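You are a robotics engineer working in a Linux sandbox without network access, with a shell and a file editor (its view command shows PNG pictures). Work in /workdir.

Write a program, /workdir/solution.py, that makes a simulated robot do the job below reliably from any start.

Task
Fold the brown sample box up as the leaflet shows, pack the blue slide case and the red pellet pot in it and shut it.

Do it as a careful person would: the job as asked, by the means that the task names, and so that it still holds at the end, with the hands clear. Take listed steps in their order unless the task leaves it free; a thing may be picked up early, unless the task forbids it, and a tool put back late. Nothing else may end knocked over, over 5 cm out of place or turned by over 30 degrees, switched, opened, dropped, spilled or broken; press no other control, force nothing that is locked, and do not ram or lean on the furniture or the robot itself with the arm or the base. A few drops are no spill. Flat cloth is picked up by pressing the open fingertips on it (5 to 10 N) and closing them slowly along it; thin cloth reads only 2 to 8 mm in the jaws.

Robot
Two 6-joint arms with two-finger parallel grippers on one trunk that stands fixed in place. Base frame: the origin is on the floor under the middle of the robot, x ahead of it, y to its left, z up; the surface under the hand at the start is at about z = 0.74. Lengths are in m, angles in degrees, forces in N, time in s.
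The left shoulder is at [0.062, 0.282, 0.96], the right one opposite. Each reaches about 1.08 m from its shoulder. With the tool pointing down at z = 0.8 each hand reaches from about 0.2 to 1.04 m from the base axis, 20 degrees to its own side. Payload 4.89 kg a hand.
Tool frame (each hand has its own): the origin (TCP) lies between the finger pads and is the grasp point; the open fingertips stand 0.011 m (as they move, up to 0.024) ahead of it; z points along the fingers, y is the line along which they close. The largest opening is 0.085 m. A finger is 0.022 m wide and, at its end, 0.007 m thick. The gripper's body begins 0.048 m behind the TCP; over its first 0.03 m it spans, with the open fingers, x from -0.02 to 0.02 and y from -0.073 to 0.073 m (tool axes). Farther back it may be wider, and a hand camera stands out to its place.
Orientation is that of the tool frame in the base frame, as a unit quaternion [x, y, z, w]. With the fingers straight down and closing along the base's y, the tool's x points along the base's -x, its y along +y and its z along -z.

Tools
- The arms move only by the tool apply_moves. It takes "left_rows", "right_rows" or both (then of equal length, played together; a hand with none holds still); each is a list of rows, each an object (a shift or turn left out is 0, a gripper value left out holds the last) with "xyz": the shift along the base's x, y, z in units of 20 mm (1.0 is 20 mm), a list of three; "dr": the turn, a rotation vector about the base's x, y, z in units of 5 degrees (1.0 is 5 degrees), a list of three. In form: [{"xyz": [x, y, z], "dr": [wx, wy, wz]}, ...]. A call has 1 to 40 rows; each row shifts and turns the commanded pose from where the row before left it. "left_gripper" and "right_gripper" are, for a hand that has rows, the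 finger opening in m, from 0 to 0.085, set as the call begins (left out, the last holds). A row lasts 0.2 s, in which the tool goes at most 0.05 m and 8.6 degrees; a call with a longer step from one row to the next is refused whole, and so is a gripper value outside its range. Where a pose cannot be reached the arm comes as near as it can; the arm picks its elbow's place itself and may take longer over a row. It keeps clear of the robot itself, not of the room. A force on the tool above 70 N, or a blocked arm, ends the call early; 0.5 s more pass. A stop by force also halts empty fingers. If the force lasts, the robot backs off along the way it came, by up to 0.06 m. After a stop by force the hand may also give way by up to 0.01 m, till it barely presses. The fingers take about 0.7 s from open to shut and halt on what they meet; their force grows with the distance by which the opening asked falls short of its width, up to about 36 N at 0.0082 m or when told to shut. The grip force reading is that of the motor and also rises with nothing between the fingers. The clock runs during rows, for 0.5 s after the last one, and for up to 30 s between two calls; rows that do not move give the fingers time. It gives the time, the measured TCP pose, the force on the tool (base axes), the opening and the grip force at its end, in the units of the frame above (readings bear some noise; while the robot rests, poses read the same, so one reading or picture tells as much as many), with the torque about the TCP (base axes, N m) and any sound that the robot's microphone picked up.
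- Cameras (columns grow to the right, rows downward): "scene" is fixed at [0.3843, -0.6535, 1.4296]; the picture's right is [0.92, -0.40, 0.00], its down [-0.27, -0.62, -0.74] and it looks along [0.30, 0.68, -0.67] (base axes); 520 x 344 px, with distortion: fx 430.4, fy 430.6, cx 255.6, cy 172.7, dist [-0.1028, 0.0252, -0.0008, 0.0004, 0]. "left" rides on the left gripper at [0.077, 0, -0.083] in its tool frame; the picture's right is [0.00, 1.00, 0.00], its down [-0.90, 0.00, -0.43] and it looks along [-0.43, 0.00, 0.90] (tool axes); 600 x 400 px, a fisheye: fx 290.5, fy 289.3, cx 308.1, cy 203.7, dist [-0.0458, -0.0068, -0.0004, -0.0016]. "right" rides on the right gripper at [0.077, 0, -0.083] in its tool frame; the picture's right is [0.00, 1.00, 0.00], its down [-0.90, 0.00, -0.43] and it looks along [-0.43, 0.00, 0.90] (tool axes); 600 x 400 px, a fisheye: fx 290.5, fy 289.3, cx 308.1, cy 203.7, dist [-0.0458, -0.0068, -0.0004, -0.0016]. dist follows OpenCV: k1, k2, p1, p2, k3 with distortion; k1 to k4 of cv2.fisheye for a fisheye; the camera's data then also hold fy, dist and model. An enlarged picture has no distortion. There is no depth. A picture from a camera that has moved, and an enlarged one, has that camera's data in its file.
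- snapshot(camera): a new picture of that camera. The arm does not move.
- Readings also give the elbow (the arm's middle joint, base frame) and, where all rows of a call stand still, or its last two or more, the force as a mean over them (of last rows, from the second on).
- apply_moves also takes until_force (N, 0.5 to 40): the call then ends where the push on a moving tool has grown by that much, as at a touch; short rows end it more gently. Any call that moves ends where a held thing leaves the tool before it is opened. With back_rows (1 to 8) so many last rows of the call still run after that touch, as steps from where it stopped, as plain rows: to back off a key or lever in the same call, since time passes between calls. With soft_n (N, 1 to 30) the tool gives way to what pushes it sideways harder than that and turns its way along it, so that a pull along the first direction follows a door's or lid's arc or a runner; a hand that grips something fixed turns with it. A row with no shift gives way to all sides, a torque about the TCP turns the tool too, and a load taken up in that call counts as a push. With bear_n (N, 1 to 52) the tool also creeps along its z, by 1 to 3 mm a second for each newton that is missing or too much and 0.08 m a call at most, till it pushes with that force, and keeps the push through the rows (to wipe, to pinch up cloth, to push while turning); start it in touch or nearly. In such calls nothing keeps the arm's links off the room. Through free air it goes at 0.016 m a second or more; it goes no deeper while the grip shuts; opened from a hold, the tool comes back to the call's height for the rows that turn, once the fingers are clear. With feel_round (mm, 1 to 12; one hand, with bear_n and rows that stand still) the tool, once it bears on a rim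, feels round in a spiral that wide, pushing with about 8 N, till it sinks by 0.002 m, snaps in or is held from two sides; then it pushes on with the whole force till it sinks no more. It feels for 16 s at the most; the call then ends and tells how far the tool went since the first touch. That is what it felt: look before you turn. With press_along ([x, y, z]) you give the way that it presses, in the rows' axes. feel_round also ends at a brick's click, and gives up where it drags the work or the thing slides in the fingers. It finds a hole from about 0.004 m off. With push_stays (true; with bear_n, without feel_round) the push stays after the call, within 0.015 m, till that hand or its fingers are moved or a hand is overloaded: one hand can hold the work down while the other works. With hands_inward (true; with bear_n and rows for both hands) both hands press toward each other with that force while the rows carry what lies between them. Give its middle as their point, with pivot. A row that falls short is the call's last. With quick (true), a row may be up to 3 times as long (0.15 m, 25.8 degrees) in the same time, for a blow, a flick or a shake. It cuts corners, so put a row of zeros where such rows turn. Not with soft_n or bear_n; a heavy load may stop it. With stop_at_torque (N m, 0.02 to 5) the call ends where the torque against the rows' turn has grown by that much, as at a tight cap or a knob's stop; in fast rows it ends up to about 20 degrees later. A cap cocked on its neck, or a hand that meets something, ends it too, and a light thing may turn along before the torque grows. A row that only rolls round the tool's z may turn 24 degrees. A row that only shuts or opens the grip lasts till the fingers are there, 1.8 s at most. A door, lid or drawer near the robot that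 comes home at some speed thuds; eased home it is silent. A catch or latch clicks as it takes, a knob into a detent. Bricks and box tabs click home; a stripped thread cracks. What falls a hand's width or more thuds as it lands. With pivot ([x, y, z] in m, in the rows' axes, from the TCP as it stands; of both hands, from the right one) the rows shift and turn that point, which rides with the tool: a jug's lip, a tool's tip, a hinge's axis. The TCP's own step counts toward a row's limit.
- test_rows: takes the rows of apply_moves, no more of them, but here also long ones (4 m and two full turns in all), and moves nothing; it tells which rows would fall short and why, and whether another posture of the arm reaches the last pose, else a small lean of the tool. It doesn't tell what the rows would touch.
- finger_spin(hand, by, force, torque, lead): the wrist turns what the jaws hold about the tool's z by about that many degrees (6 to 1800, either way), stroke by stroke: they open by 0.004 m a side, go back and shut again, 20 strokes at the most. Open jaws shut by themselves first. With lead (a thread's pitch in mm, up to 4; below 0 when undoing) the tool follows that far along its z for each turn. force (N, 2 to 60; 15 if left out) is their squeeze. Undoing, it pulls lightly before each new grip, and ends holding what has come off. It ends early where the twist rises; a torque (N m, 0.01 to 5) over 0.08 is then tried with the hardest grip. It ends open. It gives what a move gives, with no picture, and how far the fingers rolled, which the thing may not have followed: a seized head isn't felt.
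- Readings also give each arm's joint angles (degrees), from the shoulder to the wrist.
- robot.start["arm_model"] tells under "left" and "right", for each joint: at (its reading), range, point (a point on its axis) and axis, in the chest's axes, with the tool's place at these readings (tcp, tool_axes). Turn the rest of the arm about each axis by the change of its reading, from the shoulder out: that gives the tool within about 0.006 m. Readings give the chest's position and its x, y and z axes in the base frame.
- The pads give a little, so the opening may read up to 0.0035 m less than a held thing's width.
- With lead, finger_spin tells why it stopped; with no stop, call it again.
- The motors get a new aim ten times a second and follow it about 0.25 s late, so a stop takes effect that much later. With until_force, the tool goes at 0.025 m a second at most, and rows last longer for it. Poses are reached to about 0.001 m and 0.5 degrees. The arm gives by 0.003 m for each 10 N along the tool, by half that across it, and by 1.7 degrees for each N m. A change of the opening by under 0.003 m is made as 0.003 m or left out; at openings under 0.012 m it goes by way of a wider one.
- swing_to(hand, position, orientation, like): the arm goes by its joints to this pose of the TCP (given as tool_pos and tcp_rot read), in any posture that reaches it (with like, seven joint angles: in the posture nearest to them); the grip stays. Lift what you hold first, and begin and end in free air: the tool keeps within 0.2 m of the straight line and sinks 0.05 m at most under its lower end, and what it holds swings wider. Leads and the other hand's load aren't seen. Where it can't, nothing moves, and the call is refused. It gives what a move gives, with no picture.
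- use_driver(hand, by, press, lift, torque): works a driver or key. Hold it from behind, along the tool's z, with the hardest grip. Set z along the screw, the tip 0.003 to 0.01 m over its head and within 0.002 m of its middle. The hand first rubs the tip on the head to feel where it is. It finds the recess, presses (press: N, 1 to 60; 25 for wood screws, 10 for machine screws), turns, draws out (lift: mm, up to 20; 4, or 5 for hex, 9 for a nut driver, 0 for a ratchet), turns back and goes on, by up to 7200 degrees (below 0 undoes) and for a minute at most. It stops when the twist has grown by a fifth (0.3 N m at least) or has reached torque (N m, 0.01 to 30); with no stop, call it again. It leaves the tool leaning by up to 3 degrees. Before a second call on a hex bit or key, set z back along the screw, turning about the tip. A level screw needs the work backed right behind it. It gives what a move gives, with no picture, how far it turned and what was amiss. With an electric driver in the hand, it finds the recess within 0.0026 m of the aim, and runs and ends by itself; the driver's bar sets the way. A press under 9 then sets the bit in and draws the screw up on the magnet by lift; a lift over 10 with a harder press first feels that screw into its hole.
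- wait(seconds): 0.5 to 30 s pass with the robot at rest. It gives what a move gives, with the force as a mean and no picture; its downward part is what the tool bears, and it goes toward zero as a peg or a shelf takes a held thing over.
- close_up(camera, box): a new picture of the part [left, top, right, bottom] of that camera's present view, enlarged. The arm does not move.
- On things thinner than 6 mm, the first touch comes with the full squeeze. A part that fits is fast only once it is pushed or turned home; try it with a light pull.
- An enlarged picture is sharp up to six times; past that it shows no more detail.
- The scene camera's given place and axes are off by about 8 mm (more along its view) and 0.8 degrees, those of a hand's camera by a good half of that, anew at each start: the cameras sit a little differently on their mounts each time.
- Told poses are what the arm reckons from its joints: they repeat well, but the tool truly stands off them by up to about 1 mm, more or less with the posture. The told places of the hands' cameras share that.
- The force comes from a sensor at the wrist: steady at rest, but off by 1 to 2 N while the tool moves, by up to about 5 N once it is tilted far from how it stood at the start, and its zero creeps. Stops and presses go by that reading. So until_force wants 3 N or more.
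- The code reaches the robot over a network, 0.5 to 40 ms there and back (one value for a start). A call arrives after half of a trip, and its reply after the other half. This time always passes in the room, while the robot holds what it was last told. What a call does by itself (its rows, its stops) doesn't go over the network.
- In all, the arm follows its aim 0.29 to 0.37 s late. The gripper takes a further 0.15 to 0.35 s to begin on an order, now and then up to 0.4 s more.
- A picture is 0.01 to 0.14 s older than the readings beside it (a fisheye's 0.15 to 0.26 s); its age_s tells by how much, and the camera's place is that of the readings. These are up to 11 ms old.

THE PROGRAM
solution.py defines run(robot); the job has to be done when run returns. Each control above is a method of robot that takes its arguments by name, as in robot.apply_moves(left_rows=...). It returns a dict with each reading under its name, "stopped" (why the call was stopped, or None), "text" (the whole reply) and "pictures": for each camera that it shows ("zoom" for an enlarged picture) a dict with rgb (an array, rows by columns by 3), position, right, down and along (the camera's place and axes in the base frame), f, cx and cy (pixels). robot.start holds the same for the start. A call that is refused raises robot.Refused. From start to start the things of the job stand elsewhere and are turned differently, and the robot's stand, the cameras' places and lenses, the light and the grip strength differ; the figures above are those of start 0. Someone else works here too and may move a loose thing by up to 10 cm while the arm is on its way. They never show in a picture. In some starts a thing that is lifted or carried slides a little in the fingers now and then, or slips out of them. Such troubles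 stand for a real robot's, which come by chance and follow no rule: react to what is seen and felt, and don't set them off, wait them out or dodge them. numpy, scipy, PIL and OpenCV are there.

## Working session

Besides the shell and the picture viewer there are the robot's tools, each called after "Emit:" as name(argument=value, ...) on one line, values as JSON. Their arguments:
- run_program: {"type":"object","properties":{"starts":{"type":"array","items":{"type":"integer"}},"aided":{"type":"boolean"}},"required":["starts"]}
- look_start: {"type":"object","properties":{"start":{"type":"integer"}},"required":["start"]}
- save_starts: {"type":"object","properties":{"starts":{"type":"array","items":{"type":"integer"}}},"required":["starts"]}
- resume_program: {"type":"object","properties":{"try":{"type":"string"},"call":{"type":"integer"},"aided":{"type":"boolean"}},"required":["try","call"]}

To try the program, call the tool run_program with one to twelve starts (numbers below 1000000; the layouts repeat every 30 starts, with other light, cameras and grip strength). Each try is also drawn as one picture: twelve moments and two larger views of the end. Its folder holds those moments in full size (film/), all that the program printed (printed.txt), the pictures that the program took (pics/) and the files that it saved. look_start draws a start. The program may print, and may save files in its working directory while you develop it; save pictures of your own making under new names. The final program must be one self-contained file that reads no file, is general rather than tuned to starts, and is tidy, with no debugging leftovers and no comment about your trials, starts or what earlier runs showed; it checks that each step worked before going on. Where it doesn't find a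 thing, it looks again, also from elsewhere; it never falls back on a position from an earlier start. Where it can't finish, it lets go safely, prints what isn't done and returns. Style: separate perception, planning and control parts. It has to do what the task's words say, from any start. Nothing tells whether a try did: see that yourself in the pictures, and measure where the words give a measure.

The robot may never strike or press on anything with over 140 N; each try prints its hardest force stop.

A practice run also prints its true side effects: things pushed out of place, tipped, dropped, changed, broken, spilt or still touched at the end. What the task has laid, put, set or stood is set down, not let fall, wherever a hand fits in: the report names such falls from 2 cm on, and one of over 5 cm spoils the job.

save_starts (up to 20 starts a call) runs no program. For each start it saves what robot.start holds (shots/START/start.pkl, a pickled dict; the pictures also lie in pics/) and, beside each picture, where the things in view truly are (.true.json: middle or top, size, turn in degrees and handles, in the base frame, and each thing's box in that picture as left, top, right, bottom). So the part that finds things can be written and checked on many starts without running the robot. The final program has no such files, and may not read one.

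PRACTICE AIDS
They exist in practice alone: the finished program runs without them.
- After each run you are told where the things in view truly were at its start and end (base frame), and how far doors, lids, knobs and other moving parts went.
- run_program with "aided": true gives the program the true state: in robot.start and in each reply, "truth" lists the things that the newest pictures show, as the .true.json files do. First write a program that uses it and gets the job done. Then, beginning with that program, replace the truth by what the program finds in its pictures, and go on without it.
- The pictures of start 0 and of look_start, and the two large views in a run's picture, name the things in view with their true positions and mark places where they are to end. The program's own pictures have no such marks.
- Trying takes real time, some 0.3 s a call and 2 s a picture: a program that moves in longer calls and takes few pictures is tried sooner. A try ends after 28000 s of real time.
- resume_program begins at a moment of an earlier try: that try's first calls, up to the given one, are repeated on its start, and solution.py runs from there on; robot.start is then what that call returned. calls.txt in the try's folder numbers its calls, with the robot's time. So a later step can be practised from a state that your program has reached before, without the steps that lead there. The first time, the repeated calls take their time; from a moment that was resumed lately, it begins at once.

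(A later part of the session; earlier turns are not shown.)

Emit:
run_program(starts=[5,6,7,8,9,10], aided=true)

```text
start 5: the program ran to its end; ended at 349 s after 182 calls; force stops 0; side effects: none; picture: runs/044_start5/film.png
truly, at the start (base frame, m): brown sample box middle [0.502, 0.227, 0.741], turned 6.0 degrees; blue slide case middle [0.458, -0.103, 0.753], turned 131.0 degrees; brown sample box inside top [0.501, 0.229, 0.743], turned 6.0 degrees; red pellet pot middle [0.518, -0.057, 0.753], turned 117.0 degrees; brown sample box right back ear middle [0.603, 0.326, 0.741], turned to 0.0 degrees (shut 90.0, open 0.0); brown sample box back wall middle [0.492, 0.314, 0.741], turned to -0.0 degrees (shut 90.0, open 0.0); brown sample box right lid wing middle [0.584, 0.409, 0.741], turned to 0.0 degrees (shut 90.0, open 0.0); brown sample box lid middle [0.483, 0.396, 0.741], turned to 0.0 degrees (shut 90.0, open 0.0); brown sample box right side middle [0.613, 0.24, 0.741], turned to 0.0 degrees (shut 90.0, open 0.0); grey sample tray middle [0.49, -0.078, 0.744], turned 127.0 degrees; brown sample box lid flap middle [0.475, 0.473, 0.741], turned to 0.0 degrees (shut 90.0, open 0.0); brown sample box left lid wing middle [0.381, 0.387, 0.741], turned to 0.0 degrees (shut 90.0, open 0.0); brown sample box left back ear middle [0.381, 0.301, 0.741], turned to 0.0 degrees (shut 90.0, open 0.0); brown sample box left side middle [0.39, 0.215, 0.741], turned to 0.0 degrees (shut 90.0, open 0.0); brown sample box front wall middle [0.511, 0.141, 0.741], turned to -0.0 degrees (shut 90.0, open 0.0); brown sample box right front ear middle [0.623, 0.151, 0.741], turned to -0.0 degrees (shut 90.0, open 0.0)
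truly, at the end (base frame, m): brown sample box middle [0.489, 0.152, 0.741], turned -72.0 degrees; blue slide case middle [0.458, -0.103, 0.753], turned 131.0 degrees; brown sample box inside top [0.49, 0.153, 0.743], turned -72.0 degrees; red pellet pot middle [0.518, -0.057, 0.753], turned 117.0 degrees; brown sample box wall top middle [0.428, 0.133, 0.783], turned to 89.8 degrees (shut 90.0, open 0.0); brown sample box left side middle [0.46, 0.24, 0.762], turned to 89.0 degrees (shut 90.0, open 0.0); brown sample box front wall middle [0.425, 0.132, 0.762], turned to 89.3 degrees (shut 90.0, open 0.0); brown sample box left back ear middle [0.531, 0.239, 0.762], turned to 80.6 degrees (shut 90.0, open 0.0); brown sample box left lid wing middle [0.611, 0.3, 0.785], turned to 0.0 degrees (shut 90.0, open 0.0); brown sample box back wall middle [0.57, 0.179, 0.75], turned to 24.8 degrees (shut 90.0, open 0.0); brown sample box lid middle [0.641, 0.202, 0.784], turned to -0.7 degrees (shut 90.0, open 0.0); brown sample box right side middle [0.517, 0.065, 0.762], turned to 89.0 degrees (shut 90.0, open 0.0); brown sample box right back ear middle [0.573, 0.108, 0.762], turned to 82.2 degrees (shut 90.0, open 0.0); grey sample tray middle [0.49, -0.078, 0.744], turned 127.0 degrees; brown sample box lid flap middle [0.708, 0.224, 0.816], turned to 0.0 degrees (shut 90.0, open 0.0); brown sample box right lid wing middle [0.675, 0.106, 0.785], turned to 0.3 degrees (shut 90.0, open 0.0)
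truly, parts that move: brown sample box right back ear turns from 90 (shut) to 0 (open) degrees: 0 at the start, 0 to 162.4 on the way, 82.2 at the end; brown sample box back wall turns from 90 (shut) to 0 (open) degrees: -0 at the start, -0.1 to 72.3 on the way, 24.8 at the end; brown sample box right lid wing turns from 90 (shut) to 0 (open) degrees: 0 at the start, 0 to 0.3 on the way, 0.3 at the end; brown sample box lid turns from 90 (shut) to 0 (open) degrees: 0 at the start, -0.7 to 1 on the way, -0.7 at the end; brown sample box right side turns from 90 (shut) to 0 (open) degrees: 0 at the start, 0 to 131.8 on the way, 89 at the end; brown sample box lid flap turns from 90 (shut) to 0 (open) degrees: 0 at the start, 0 to 0 on the way, 0 at the end; brown sample box left lid wing turns from 90 (shut) to 0 (open) degrees: 0 at the start, 0 to 0.1 on the way, 0 at the end; brown sample box left back ear turns from 90 (shut) to 0 (open) degrees: 0 at the start, -0.4 to 158.4 on the way, 80.6 at the end
[39] Trying again: the panel's edge slipped off the pad
[179] Gave up: the box cannot be made out. Not done: fold the back wall up; fold the lid's wings and flap; turn the box for packing; pack the blue slide case; pack the red pell
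[182] END LS 89 RS 89 FW 89 BW 25 IW 89 WT 90 LBE 81 RBE 82 LFE 90 RFE 90

start 6: the program ran to its end; ended at 550 s after 282 calls; force stops 0; side effects: none; picture: runs/044_start6/film.png
truly, at the start (base frame, m): brown sample box middle [0.419, 0.185, 0.741], turned -84.0 degrees; blue slide case middle [0.544, -0.048, 0.753], turned -78.0 degrees; brown sample box inside top [0.42, 0.185, 0.743], turned -84.0 degrees; red pellet pot middle [0.469, -0.058, 0.753], turned -92.0 degrees; grey sample tray middle [0.504, -0.053, 0.744], turned -82.0 degrees; brown sample box left lid wing middle [0.579, 0.305, 0.741], turned to 0.0 degrees (shut 90.0, open 0.0); brown sample box left back ear middle [0.493, 0.305, 0.741], turned to 0.0 degrees (shut 90.0, open 0.0); brown sample box lid flap middle [0.664, 0.211, 0.741], turned to 0.0 degrees (shut 90.0, open 0.0); brown sample box right back ear middle [0.516, 0.083, 0.741], turned to 0.0 degrees (shut 90.0, open 0.0); brown sample box lid middle [0.587, 0.203, 0.741], turned to -0.0 degrees (shut 90.0, open 0.0); brown sample box right lid wing middle [0.6, 0.101, 0.741], turned to 0.0 degrees (shut 90.0, open 0.0); brown sample box right side middle [0.43, 0.073, 0.741], turned to 0.0 degrees (shut 90.0, open 0.0); yellow lens cloth middle [0.63, -0.332, 0.762], its own corners [[0.596, -0.252, 0.741], [0.586, -0.324, 0.758], [0.646, -0.465, 0.741], [0.599, -0.349, 0.768]], 18% lying open; sample box leaflet middle [0.871, -0.062, 0.873], turned -81.0 degrees; brown sample box back wall middle [0.505, 0.194, 0.741], turned to -0.0 degrees (shut 90.0, open 0.0); brown sample box left side middle [0.407, 0.297, 0.741], turned to 0.0 degrees (shut 90.0, open 0.0)
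truly, at the end (base frame, m): brown sample box inside top [0.52, 0.14, 0.743], turned 0.0 degrees; brown sample box wall top middle [0.52, 0.074, 0.783], turned to 89.8 degrees (shut 90.0, open 0.0); brown sample box front wall middle [0.52, 0.071, 0.762], turned to 89.3 degrees (shut 90.0, open 0.0); brown sample box lid flap middle [0.52, 0.082, 0.764], turned to 89.7 degrees (shut 90.0, open 0.0); brown sample box inner wall middle [0.52, 0.078, 0.762], turned to 89.2 degrees (shut 90.0, open 0.0); brown sample box back wall middle [0.521, 0.204, 0.762], turned to 90.4 degrees (shut 90.0, open 0.0); brown sample box lid middle [0.521, 0.143, 0.781], turned to 90.6 degrees (shut 90.0, open 0.0); grey sample tray middle [0.504, -0.053, 0.744], turned -82.0 degrees; brown sample box left lid wing middle [0.433, 0.141, 0.766], turned to 87.3 degrees (shut 90.0, open 0.0); brown sample box right side middle [0.612, 0.137, 0.762], turned to 89.0 degrees (shut 90.0, open 0.0); brown sample box left side middle [0.429, 0.139, 0.762], turned to 89.6 degrees (shut 90.0, open 0.0); sample box leaflet middle [0.871, -0.062, 0.873], turned -81.0 degrees; yellow lens cloth middle [0.63, -0.332, 0.762], its own corners [[0.596, -0.252, 0.741], [0.586, -0.324, 0.758], [0.646, -0.465, 0.741], [0.599, -0.349, 0.768]], 18% lying open
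truly, parts that move: brown sample box left lid wing turns from 90 (shut) to 0 (open) degrees: 0 at the start, 0 to 162.5 on the way, 87.3 at the end; brown sample box left back ear turns from 90 (shut) to 0 (open) degrees: 0 at the start, -0.6 to 157.6 on the way, 89.8 at the end; brown sample box lid flap turns from 90 (shut) to 0 (open) degrees: 0 at the start, 0 to 148.3 on the way, 89.7 at the end; brown sample box right back ear turns from 90 (shut) to 0 (open) degrees: 0 at the start, 0 to 161.8 on the way, 89.8 at the end; brown sample box lid turns from 90 (shut) to 0 (open) degrees: -0 at the start, -0.1 to 90.6 on the way, 90.6 at the end; brown sample box right lid wing turns from 90 (shut) to 0 (open) degrees: 0 at the start, 0 to 157.4 on the way, 87.2 at the end; brown sample box right side turns from 90 (shut) to 0 (open) degrees: 0 at the start, 0 to 134.1 on the way, 89 at the end; brown sample box back wall turns from 90 (shut) to 0 (open) degrees: -0 at the start, -0.2 to 90.6 on the way, 90.4 at the end
[26] Trying again: the panel's edge slipped off the pad
[279] The box is folded, packed and shut.
[282] END FW 89 BW 90 LID 91 FLAP 90 RW 87 IW 89 WT 90 LBE 90 RBE 90 LFE 90 RFE 90

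start 7: the program ran to its end; ended at 535 s after 271 calls; force stops 0; side effects: none; picture: runs/044_start7/film.png
truly, at the start (base frame, m): brown sample box middle [0.494, 0.153, 0.741], turned -120.0 degrees; blue slide case middle [0.488, -0.215, 0.753], turned -91.0 degrees; brown sample box inside top [0.496, 0.152, 0.743], turned -120.0 degrees; red pellet pot middle [0.414, -0.209, 0.753], turned -105.0 degrees; brown sample box left back ear middle [0.625, 0.206, 0.741], turned to 0.0 degrees (shut 90.0, open 0.0); yellow lens cloth middle [0.63, -0.482, 0.762], its own corners [[0.596, -0.402, 0.741], [0.586, -0.474, 0.758], [0.646, -0.615, 0.741], [0.599, -0.499, 0.768]], 18% lying open; brown sample box left lid wing middle [0.694, 0.155, 0.741], turned to 0.0 degrees (shut 90.0, open 0.0); brown sample box left side middle [0.55, 0.25, 0.741], turned to 0.0 degrees (shut 90.0, open 0.0); brown sample box back wall middle [0.57, 0.109, 0.741], turned to -0.0 degrees (shut 90.0, open 0.0); brown sample box lid middle [0.641, 0.068, 0.741], turned to 0.0 degrees (shut 90.0, open 0.0); brown sample box left front ear middle [0.473, 0.294, 0.741], turned to -0.0 degrees (shut 90.0, open 0.0); brown sample box lid flap middle [0.708, 0.029, 0.741], turned to 0.0 degrees (shut 90.0, open 0.0); brown sample box front wall middle [0.419, 0.196, 0.741], turned to -0.0 degrees (shut 90.0, open 0.0); grey sample tray middle [0.448, -0.212, 0.744], turned -95.0 degrees; sample box leaflet middle [0.896, -0.027, 0.873], turned -81.0 degrees; brown sample box wall top middle [0.398, 0.208, 0.741], turned to -0.0 degrees (shut 90.0, open 0.0)
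truly, at the end (base frame, m): brown sample box inside top [0.519, 0.1, 0.743], turned 0.0 degrees; brown sample box wall top middle [0.52, 0.035, 0.783], turned to 89.5 degrees (shut 90.0, open 0.0); brown sample box front wall middle [0.52, 0.032, 0.762], turned to 89.2 degrees (shut 90.0, open 0.0); brown sample box back wall middle [0.519, 0.165, 0.762], turned to 90.4 degrees (shut 90.0, open 0.0); brown sample box lid flap middle [0.52, 0.042, 0.764], turned to 89.8 degrees (shut 90.0, open 0.0); brown sample box inner wall middle [0.52, 0.039, 0.762], turned to 89.5 degrees (shut 90.0, open 0.0); brown sample box lid middle [0.519, 0.103, 0.782], turned to 90.5 degrees (shut 90.0, open 0.0); brown sample box left lid wing middle [0.431, 0.1, 0.766], turned to 87.3 degrees (shut 90.0, open 0.0); brown sample box right side middle [0.611, 0.099, 0.762], turned to 89.0 degrees (shut 90.0, open 0.0); brown sample box left side middle [0.427, 0.098, 0.762], turned to 89.5 degrees (shut 90.0, open 0.0); grey sample tray middle [0.448, -0.212, 0.744], turned -95.0 degrees; sample box leaflet middle [0.896, -0.027, 0.873], turned -81.0 degrees
truly, parts that move: brown sample box left back ear turns from 90 (shut) to 0 (open) degrees: 0 at the start, -1.2 to 158.3 on the way, 89.8 at the end; brown sample box left lid wing turns from 90 (shut) to 0 (open) degrees: 0 at the start, 0 to 161.5 on the way, 87.3 at the end; brown sample box left side turns from 90 (shut) to 0 (open) degrees: 0 at the start, 0 to 134.8 on the way, 89.5 at the end; brown sample box back wall turns from 90 (shut) to 0 (open) degrees: -0 at the start, -0.3 to 90.6 on the way, 90.4 at the end; brown sample box lid turns from 90 (shut) to 0 (open) degrees: 0 at the start, 0 to 90.5 on the way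, 90.5 at the end; brown sample box left front ear turns from 90 (shut) to 0 (open) degrees: -0 at the start, -1.3 to 156.9 on the way, 89.5 at the end; brown sample box lid flap turns from 90 (shut) to 0 (open) degrees: 0 at the start, 0 to 147.9 on the way, 89.8 at the end; brown sample box front wall turns from 90 (shut) to 0 (open) degrees: -0 at the start, -0 to 91.5 on the way, 89.2 at the end
[268] The box is folded, packed and shut.
[271] END FW 89 BW 90 LID 90 FLAP 90 LW 87 RW 87 IW 90 WT 90 LBE 90 RBE 90 LFE 90 RFE 90

start 8: the program ran to its end; ended at 309 s after 160 calls; force stops 0; side effects: none; picture: runs/044_start8/film.png
truly, at the start (base frame, m): brown sample box middle [0.522, 0.12, 0.741], turned -1.0 degrees; blue slide case middle [0.51, -0.177, 0.753], turned -105.0 degrees; brown sample box inside top [0.522, 0.122, 0.743], turned -1.0 degrees; red pellet pot middle [0.439, -0.152, 0.753], turned -119.0 degrees; brown sample box right lid wing middle [0.626, 0.29, 0.741], turned to 0.0 degrees (shut 90.0, open 0.0); brown sample box right back ear middle [0.635, 0.205, 0.741], turned to 0.0 degrees (shut 90.0, open 0.0); brown sample box lid middle [0.524, 0.289, 0.741], turned to 0.0 degrees (shut 90.0, open 0.0); yellow lens cloth middle [0.63, -0.432, 0.762], its own corners [[0.596, -0.352, 0.741], [0.586, -0.424, 0.758], [0.646, -0.565, 0.741], [0.599, -0.449, 0.768]], 18% lying open; brown sample box right side middle [0.634, 0.119, 0.741], turned to 0.0 degrees (shut 90.0, open 0.0); brown sample box back wall middle [0.523, 0.207, 0.741], turned to -0.0 degrees (shut 90.0, open 0.0); brown sample box lid flap middle [0.525, 0.367, 0.741], turned to 0.0 degrees (shut 90.0, open 0.0); brown sample box right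 front ear middle [0.633, 0.03, 0.741], turned to -0.0 degrees (shut 90.0, open 0.0); brown sample box left lid wing middle [0.422, 0.293, 0.741], turned to 0.0 degrees (shut 90.0, open 0.0); grey sample tray middle [0.472, -0.163, 0.744], turned -109.0 degrees; brown sample box left back ear middle [0.411, 0.208, 0.741], turned to 0.0 degrees (shut 90.0, open 0.0); sample box leaflet middle [0.893, 0.03, 0.873], turned -72.0 degrees
truly, at the end (base frame, m): brown sample box middle [0.435, 0.159, 0.741], turned -60.0 degrees; blue slide case middle [0.51, -0.177, 0.753], turned -105.0 degrees; brown sample box inside top [0.437, 0.16, 0.743], turned -60.0 degrees; red pellet pot middle [0.439, -0.152, 0.753], turned -119.0 degrees; brown sample box lid flap middle [0.623, 0.266, 0.843], turned to 0.0 degrees (shut 90.0, open 0.0); brown sample box left lid wing middle [0.518, 0.324, 0.801], turned to 0.1 degrees (shut 90.0, open 0.0); brown sample box lid middle [0.567, 0.234, 0.799], turned to 0.1 degrees (shut 90.0, open 0.0); brown sample box wall top middle [0.38, 0.128, 0.783], turned to 90.5 degrees (shut 90.0, open 0.0); brown sample box left back ear middle [0.459, 0.251, 0.762], turned to 83.6 degrees (shut 90.0, open 0.0); brown sample box left side middle [0.39, 0.239, 0.762], turned to 89.3 degrees (shut 90.0, open 0.0); brown sample box inner wall middle [0.383, 0.13, 0.762], turned to 88.5 degrees (shut 90.0, open 0.0); brown sample box front wall middle [0.377, 0.126, 0.762], turned to 89.3 degrees (shut 90.0, open 0.0); brown sample box back wall middle [0.508, 0.201, 0.753], turned to 34.1 degrees (shut 90.0, open 0.0); brown sample box right lid wing middle [0.619, 0.146, 0.801], turned to 0.1 degrees (shut 90.0, open 0.0); brown sample box right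 back ear middle [0.527, 0.132, 0.762], turned to 83.2 degrees (shut 90.0, open 0.0); grey sample tray middle [0.472, -0.163, 0.744], turned -109.0 degrees
truly, parts that move: brown sample box right lid wing turns from 90 (shut) to 0 (open) degrees: 0 at the start, 0 to 0.1 on the way, 0.1 at the end; brown sample box right back ear turns from 90 (shut) to 0 (open) degrees: 0 at the start, 0 to 158.9 on the way, 83.2 at the end; brown sample box lid turns from 90 (shut) to 0 (open) degrees: 0 at the start, -0.1 to 0.4 on the way, 0.1 at the end; brown sample box right side turns from 90 (shut) to 0 (open) degrees: 0 at the start, 0 to 133.2 on the way, 89 at the end; brown sample box back wall turns from 90 (shut) to 0 (open) degrees: -0 at the start, -0 to 88.1 on the way, 34.1 at the end; brown sample box lid flap turns from 90 (shut) to 0 (open) degrees: 0 at the start, 0 to 0 on the way, 0 at the end; brown sample box right front ear turns from 90 (shut) to 0 (open) degrees: -0 at the start, -0 to 160.8 on the way, 89.5 at the end; brown sample box left lid wing turns from 90 (shut) to 0 (open) degrees: 0 at the start, 0 to 0.1 on the way, 0.1 at the end
[157] Gave up: the box cannot be made out. Not done: fold the back wall up; fold the lid's wings and flap; turn the box for packing; pack the blue slide case; pack the red pell
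[160] END LS 89 FW 89 BW 34 IW 88 WT 90 LBE 84 RBE 83 LFE 90

start 9: the program ran to its end; ended at 411 s after 219 calls; force stops 0; side effects: none; picture: runs/044_start9/film.png
truly, at the start (base frame, m): brown sample box middle [0.458, 0.222, 0.741], turned -122.0 degrees; blue slide case middle [0.45, -0.053, 0.753], turned 82.0 degrees; brown sample box inside top [0.46, 0.221, 0.743], turned -122.0 degrees; red pellet pot middle [0.523, -0.068, 0.753], turned 68.0 degrees; brown sample box left side middle [0.517, 0.317, 0.741], turned to 0.0 degrees (shut 90.0, open 0.0); grey sample tray middle [0.489, -0.061, 0.744], turned 78.0 degrees; brown sample box left back ear middle [0.59, 0.271, 0.741], turned to 0.0 degrees (shut 90.0, open 0.0); brown sample box left front ear middle [0.441, 0.364, 0.741], turned to -0.0 degrees (shut 90.0, open 0.0); brown sample box right lid wing middle [0.551, 0.044, 0.741], turned to 0.0 degrees (shut 90.0, open 0.0); brown sample box left lid wing middle [0.658, 0.218, 0.741], turned to 0.0 degrees (shut 90.0, open 0.0); brown sample box back wall middle [0.532, 0.176, 0.741], turned to -0.0 degrees (shut 90.0, open 0.0); brown sample box front wall middle [0.384, 0.267, 0.741], turned to -0.0 degrees (shut 90.0, open 0.0); brown sample box lid flap middle [0.668, 0.092, 0.741], turned to 0.0 degrees (shut 90.0, open 0.0); brown sample box wall top middle [0.363, 0.28, 0.741], turned to -0.0 degrees (shut 90.0, open 0.0); brown sample box right back ear middle [0.473, 0.081, 0.741], turned to 0.0 degrees (shut 90.0, open 0.0); brown sample box inner wall middle [0.344, 0.292, 0.741], turned to -0.0 degrees (shut 90.0, open 0.0)
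truly, at the end (base frame, m): brown sample box middle [0.499, 0.16, 0.741], turned -72.0 degrees; blue slide case middle [0.45, -0.053, 0.753], turned 82.0 degrees; brown sample box inside top [0.501, 0.16, 0.743], turned -72.0 degrees; red pellet pot middle [0.523, -0.068, 0.753], turned 68.0 degrees; brown sample box wall top middle [0.439, 0.14, 0.783], turned to 90.0 degrees (shut 90.0, open 0.0); brown sample box left side middle [0.471, 0.247, 0.762], turned to 89.6 degrees (shut 90.0, open 0.0); brown sample box inner wall middle [0.443, 0.141, 0.762], turned to 89.0 degrees (shut 90.0, open 0.0); brown sample box front wall middle [0.436, 0.139, 0.762], turned to 89.3 degrees (shut 90.0, open 0.0); brown sample box left lid wing middle [0.615, 0.29, 0.808], turned to 85.3 degrees (shut 90.0, open 0.0); brown sample box left back ear middle [0.541, 0.245, 0.762], turned to 83.4 degrees (shut 90.0, open 0.0); brown sample box lid flap middle [0.694, 0.223, 0.84], turned to 73.3 degrees (shut 90.0, open 0.0); brown sample box lid middle [0.647, 0.207, 0.793], turned to -0.7 degrees (shut 90.0, open 0.0); brown sample box back wall middle [0.58, 0.186, 0.752], turned to 30.7 degrees (shut 90.0, open 0.0); brown sample box right side middle [0.528, 0.072, 0.762], turned to 89.0 degrees (shut 90.0, open 0.0); brown sample box right back ear middle [0.584, 0.115, 0.762], turned to 82.4 degrees (shut 90.0, open 0.0); brown sample box right lid wing middle [0.669, 0.122, 0.808], turned to 85.2 degrees (shut 90.0, open 0.0)
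truly, parts that move: brown sample box left side turns from 90 (shut) to 0 (open) degrees: 0 at the start, 0 to 133.3 on the way, 89.6 at the end; brown sample box left back ear turns from 90 (shut) to 0 (open) degrees: 0 at the start, 0 to 162.3 on the way, 83.4 at the end; brown sample box left front ear turns from 90 (shut) to 0 (open) degrees: -0 at the start, -0 to 161.8 on the way, 89.5 at the end; brown sample box right lid wing turns from 90 (shut) to 0 (open) degrees: 0 at the start, 0 to 158.1 on the way, 85.2 at the end; brown sample box left lid wing turns from 90 (shut) to 0 (open) degrees: 0 at the start, 0 to 161.9 on the way, 85.3 at the end; brown sample box back wall turns from 90 (shut) to 0 (open) degrees: -0 at the start, -0.2 to 87.1 on the way, 30.7 at the end; brown sample box front wall turns from 90 (shut) to 0 (open) degrees: -0 at the start, -0 to 91.6 on the way, 89.3 at the end; brown sample box lid flap turns from 90 (shut) to 0 (open) degrees: 0 at the start, 0 to 150.1 on the way, 73.3 at the end
[216] Gave up: the box cannot be made out. Not done: fold the lid's wings and flap; turn the box for packing; pack the blue slide case; pack the red pellet pot; shut the lid
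[219] END LS 90 RS 89 FW 89 BW 31 FLAP 73 LW 85 IW 89 WT 90 LBE 83 LFE 90 RFE 90

start 10: the program ran to its end; ended at 346 s after 175 calls; force stops 0; side effects: none; picture: runs/044_start10/film.png
truly, at the start (base frame, m): brown sample box middle [0.519, 0.138, 0.741], turned 160.0 degrees; blue slide case middle [0.536, -0.27, 0.753], turned 139.0 degrees; brown sample box inside top [0.518, 0.136, 0.743], turned 160.0 degrees; red pellet pot middle [0.589, -0.217, 0.753], turned 125.0 degrees; brown sample box left front ear middle [0.655, 0.182, 0.741], turned to -0.0 degrees (shut 90.0, open 0.0); brown sample box inner wall middle [0.566, 0.264, 0.741], turned to 0.0 degrees (shut 90.0, open 0.0); brown sample box wall top middle [0.557, 0.242, 0.741], turned to -0.0 degrees (shut 90.0, open 0.0); brown sample box front wall middle [0.549, 0.219, 0.741], turned to -0.0 degrees (shut 90.0, open 0.0); brown sample box left side middle [0.624, 0.099, 0.741], turned to 0.0 degrees (shut 90.0, open 0.0); grey sample tray middle [0.564, -0.241, 0.744], turned 135.0 degrees; brown sample box right front ear middle [0.445, 0.26, 0.741], turned to -0.0 degrees (shut 90.0, open 0.0); brown sample box left back ear middle [0.594, 0.017, 0.741], turned to 0.0 degrees (shut 90.0, open 0.0); yellow lens cloth middle [0.63, -0.482, 0.762], its own corners [[0.596, -0.402, 0.741], [0.586, -0.474, 0.758], [0.646, -0.615, 0.741], [0.599, -0.499, 0.768]], 18% lying open; brown sample box right side middle [0.414, 0.176, 0.741], turned to 0.0 degrees (shut 90.0, open 0.0); sample box leaflet middle [0.875, -0.065, 0.873], turned -82.0 degrees; brown sample box left lid wing middle [0.555, -0.059, 0.741], turned to 0.0 degrees (shut 90.0, open 0.0)
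truly, at the end (base frame, m): brown sample box middle [0.468, 0.18, 0.741], turned -72.0 degrees; blue slide case middle [0.536, -0.27, 0.753], turned 139.0 degrees; brown sample box inside top [0.47, 0.18, 0.743], turned -72.0 degrees; red pellet pot middle [0.589, -0.217, 0.753], turned 125.0 degrees; brown sample box wall top middle [0.408, 0.161, 0.782], turned to 91.3 degrees (shut 90.0, open 0.0); brown sample box left side middle [0.44, 0.267, 0.762], turned to 89.1 degrees (shut 90.0, open 0.0); brown sample box front wall middle [0.404, 0.16, 0.762], turned to 89.2 degrees (shut 90.0, open 0.0); brown sample box left back ear middle [0.51, 0.265, 0.762], turned to 82.8 degrees (shut 90.0, open 0.0); brown sample box lid middle [0.615, 0.227, 0.795], turned to -0.1 degrees (shut 90.0, open 0.0); brown sample box left lid wing middle [0.586, 0.325, 0.796], turned to 0.2 degrees (shut 90.0, open 0.0); brown sample box lid flap middle [0.678, 0.247, 0.835], turned to 0.0 degrees (shut 90.0, open 0.0); brown sample box right side middle [0.496, 0.092, 0.762], turned to 89.1 degrees (shut 90.0, open 0.0); brown sample box back wall middle [0.548, 0.205, 0.752], turned to 31.3 degrees (shut 90.0, open 0.0); brown sample box right back ear middle [0.552, 0.134, 0.762], turned to 82.7 degrees (shut 90.0, open 0.0); grey sample tray middle [0.564, -0.241, 0.744], turned 135.0 degrees; brown sample box right lid wing middle [0.648, 0.13, 0.796], turned to 0.1 degrees (shut 90.0, open 0.0)
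truly, parts that move: brown sample box left front ear turns from 90 (shut) to 0 (open) degrees: -0 at the start, -0.5 to 158.9 on the way, 89.5 at the end; brown sample box inner wall turns from 90 (shut) to 0 (open) degrees: 0 at the start, 0 to 108.4 on the way, 87.7 at the end; brown sample box wall top turns from 90 (shut) to 0 (open) degrees: -0 at the start, -0.1 to 98.4 on the way, 91.3 at the end; brown sample box front wall turns from 90 (shut) to 0 (open) degrees: -0 at the start, -0 to 91.6 on the way, 89.2 at the end; brown sample box left side turns from 90 (shut) to 0 (open) degrees: 0 at the start, 0 to 134.4 on the way, 89.1 at the end; brown sample box right front ear turns from 90 (shut) to 0 (open) degrees: -0 at the start, -0.1 to 159.2 on the way, 89.5 at the end; brown sample box left back ear turns from 90 (shut) to 0 (open) degrees: 0 at the start, -0.5 to 157.6 on the way, 82.8 at the end; brown sample box right side turns from 90 (shut) to 0 (open) degrees: 0 at the start, 0 to 134.1 on the way, 89.1 at the end
[172] Gave up: the box cannot be made out. Not done: fold the back wall up; fold the lid's wings and flap; turn the box for packing; pack the blue slide case; pack the red pell
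[175] END LS 89 RS 89 FW 89 BW 31 IW 88 WT 91 LBE 83 LFE 90 RFE 90
```

```bash
cd /workdir; for s in 5 8 10; do echo "#### $s"; sed -n '/== 5/,/== 6/p' runs/044_start$s/log.txt | cut -c1-125 | grep -v "^Gave\|^END" | tail -14; done; for s in 5 6; do grep -B9 -A1 "Trying" runs/044_start$s/log.txt | cut -c1-125; done
```

```text
#### 5
    [158] l [-91.3 -30.9  97.4] e[ 0.1 -0.3  0.4] F[ 0.1  0.7 -0.8] w38.0
[161] look [475.8 147.8 -71.7] err [ 1.5 -0.5  0.5] tilt 0 |  | true LS 89 RS 89 FW 89 IW 89 WT 90 LBE 80 RBE 82 LFE 90 RFE 9
    [162] l [-92.4 -21.9  80.8] e[-1.  -0.8  0.3] F[-0.1  0.9 -0.2] w45.2
    [163] l [-91.5  14.   19. ] e[-0.   0.1 -0.8] F[-0.4  1.   0.3] w45.2
    [164] l [-91.4  15.1  17.9] e[ 0.1 -0.   0.1] F[-0.7  0.2 -0.1] w18.2
    [165] l [-91.3  15.   18.1] e[ 0.1 -0.1  0.2] F[-0.7  0.4  0.2] w2.6
    [166] l [-91.3  15.   18.1] e[ 0.1 -0.1  0.2] F[-0.6  0.5  0.5] w2.6
    [167] l [-91.4  84.8  56.8] e[0.2 1.1 5.1] F[ 1.6 -0.9 14.6] w3.3
    [168] l [-91.3  34.1  44.8] e[0.4 0.3 0.4] F[ 0.4  0.1 -0.4] w2.6
    [169] l [-91.3  33.9  45.9] e[0.3 0.  0.2] F[0.5 0.2 0.3] w38.0
    [170] l [-91.4  41.9 136.1] e[0.2 0.2 0.7] F[ 0.3 -0.2  0. ] w38.0
  [173] box not located; true [488.7 152.1 -71.8] LS 89 RS 89 BW 25 IW 89 WT 90 LBE 81 RBE 82 RFE 90
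  [176] box not located; true [488.6 152.2 -71.9] LS 89 RS 89 FW 89 BW 25 IW 89 WT 90 LBE 81 RBE 82 RFE 90
  [179] box not located; true [488.6 152.2 -71.9] LS 89 RS 89 FW 89 BW 25 IW 89 WT 90 LBE 81 RBE 82 LFE 90 RFE 90
#### 8
    [136] l [-91.4 -31.4  96.9] e[-0.  -0.8 -0.1] F[ 1.4 -0.1  0.2] w38.1
[139] look [435.1 159.4 -59.9] err [ 0.2 -0.   0.1] tilt 0 |  | true LS 90 RS 89 FW 89 IW 88 WT 90 LBE 82 RBE 80 LFE 90 RFE 9
    [140] l [-91.1 -20.5  80.5] e[0.3 0.6 0. ] F[ 1.2 -0.6  0.6] w45.1
    [141] l [-91.9  14.3  19.2] e[-0.3  0.4 -0.6] F[ 0.7 -0.6  1. ] w45.1
    [142] l [-90.8  15.1  18.2] e[ 0.6 -0.   0.5] F[ 1.2 -0.9  1.1] w18.0
    [143] l [-90.7  15.1  18.3] e[0.6 0.  0.5] F[ 1.2 -0.9  1.4] w2.9
    [144] l [-90.7  15.1  18.3] e[0.6 0.  0.5] F[ 1.1 -0.7  1.3] w2.9
    [145] l [-90.8  84.3  54.2] e[0.6 0.5 2.6] F[-1.4 -1.2  2.3] w2.9
    [146] l [-91.6  33.8  45.1] e[-0.2  0.   0.7] F[-0.6 -0.2  0.5] w3.3
    [147] l [-91.2  33.6  46.2] e[ 0.2 -0.3  0.5] F[-0.5 -0.3  0.4] w38.1
    [148] l [-90.8  42.  136.2] e[0.6 0.2 0.8] F[-0.3  0.1 -0.4] w38.1
  [151] box not located; true [435.3 159.1 -60.1] RS 89 FW 89 BW 34 IW 88 WT 90 LBE 84 RBE 83 RFE 90
  [154] box not located; true [435.4 159.2 -60.2] LS 89 RS 89 FW 89 BW 34 IW 88 WT 90 LBE 84 RBE 83 RFE 90
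  [157] box not located; true [435.4 159.2 -60.2] LS 89 RS 89 FW 89 BW 34 IW 88 WT 90 LBE 84 RBE 83 LFE 90 RFE 90
#### 10
    [151] l [-91.  -30.4  97.3] e[0.5 0.2 0.3] F[-0.8 -0.1 -0.4] w38.0
[154] look [466.2 179.5 -72.1] err [-0.2  0.2  0. ] tilt 0 |  | true LS 90 RS 89 FW 89 IW 88 WT 91 LBE 80 RBE 82 LFE 90 RFE 9
    [155] l [-92.2 -21.5  80.3] e[-0.9 -0.4 -0.2] F[-0.3 -0.2  1.1] w45.2
    [156] l [-91.2  13.8  19.8] e[ 0.5 -0.1 -0. ] F[-1.1  0.2  1.1] w45.2
    [157] l [-91.2  15.   17.6] e[ 0.5 -0.1 -0.1] F[-1.2  0.3  0.8] w18.5
    [158] l [-91.3  15.6  18.7] e[0.1 0.4 0.8] F[-0.2 -0.3  0.6] w2.9
    [159] l [-91.3  15.6  18.7] e[0.1 0.4 0.8] F[ 0.3 -0.3  0.4] w2.9
    [160] l [-91.5  84.5  54.2] e[-0.2  0.7  2.6] F[-1.5 -3.5  3.3] w2.9
    [161] l [-91.3  34.1  44.9] e[0.2 0.3 0.5] F[-0.9  0.9 -0.8] w2.9
    [162] l [-91.3  34.2  46.2] e[0.2 0.3 0.5] F[-0.3  0.6 -0.3] w38.0
    [163] l [-91.   41.8 135.3] e[ 0.5  0.1 -0.1] F[-0.8 -0.2 -1.3] w38.0
  [166] box not located; true [468.2 179.9 -72.2] LS 89 RS 89 BW 31 IW 88 WT 91 LBE 83 RBE 83 RFE 90
  [169] box not located; true [468.2 180.  -72.3] LS 89 RS 89 FW 89 BW 31 IW 88 WT 91 LBE 83 RBE 83 RFE 90
  [172] box not located; true [468.2 180.  -72.3] LS 89 RS 89 FW 89 BW 31 IW 88 WT 91 LBE 83 RBE 83 LFE 90 RFE 90
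    [31] l [-99.   -0.1   9. ] e[-0.5 -0.1  0.5] F[-0.4 -0.4  1. ] w85.1 r [48.9  0.  15.4] e[-1.   0.  -0.3] F[-0.6  0.8 -1.
    [32] r [49.6  0.   7.4] e[-0.4 -0.1  9.8] F[-1.5 -3.4 20.3] w0.0
    [33] r [49.7  0.1  7.4] e[-0.   0.9  9.8] F[-1.5 -3.5 20.8] w0.0
    [34] l [-97.9  -0.4   3.4] e[ 0.7 -0.4  0.9] F[ 0.6 -0.2  3.1] w85.1
    [35] l [-90.2  -0.    3.1] e[-2.1 -0.   0.4] F[-9.6  0.3  2.5] w85.5
    [36] l [-90.1  -0.1   3.2] e[-2.6 -0.1  0.5] F[-10.    0.5   0.9] w85.5
    [37] l [-89.1  -0.2   3.2] e[-2.1 -0.2  0.5] F[-10.9   0.7   0.5] w85.5
    [38] l [-76.2  -0.3  30.3] e[ 0.9 -0.3  0.3] F[ 0.4 -0.3  0.1] w85.1
    [39] l [-99.   -0.3  32. ] e[ 1.  -0.3  0.5] F[ 0.8  0.4 -0.2] w85.1
Trying again: the panel's edge slipped off the pad
    [40] l [-105.5   -0.7  121.5] e[-0.5 -0.2 -0.3] F[-0.9 -0.4  0.5] w85.1 r [88.1 -1.1 79.6] e[-0.9 -1.  -9.6] F[-0.6  0.4 
    [18] r [50.6 -0.2  7.9] e[ 0.6 -0.2 10.3] F[ 3.4 -4.2 22.5] w0.0
    [19] r [50.6 -0.1  8. ] e[ 0.2  0.9 10.3] F[ 1.9 -3.  22.3] w0.0
    [20] l [-99.   -0.5   3.3] e[-0.4 -0.5  0.8] F[0.3 0.1 0.6] w85.1
    [21] l [-99.    0.2   2.9] e[-0.3  0.2  1.4] F[ 0.7 -1.2  3.1] w85.1
    [22] l [-89.8  -0.1   2.9] e[-1.7 -0.1  1.2] F[-6.5 -1.5  2.8] w85.5
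    [23] l [-89.7  -0.2   2.9] e[-2.8 -0.1  1.2] F[-7.7 -0.3  3. ] w85.5
    [24] l [-89.5  -0.    2.8] e[-3.5  0.   1.1] F[-11.4  -0.2   2.9] w85.5
    [25] l [-77.3  -0.   29.6] e[-0.6  0.   0.7] F[ 0.1  0.4 -0.6] w85.1
    [26] l [-100.5   -0.4   31.8] e[-0.5 -0.3  0.3] F[ 0.6 -0.2 -0.5] w85.1
Trying again: the panel's edge slipped off the pad
    [27] l [-106.6    1.   121.4] e[-0.   1.  -0.2] F[ 0.7 -0.4 -0.7] w85.1 r [89.1 -1.  79.1] e[ -0.7  -1.1 -10.2] F[0.2 0.6
```

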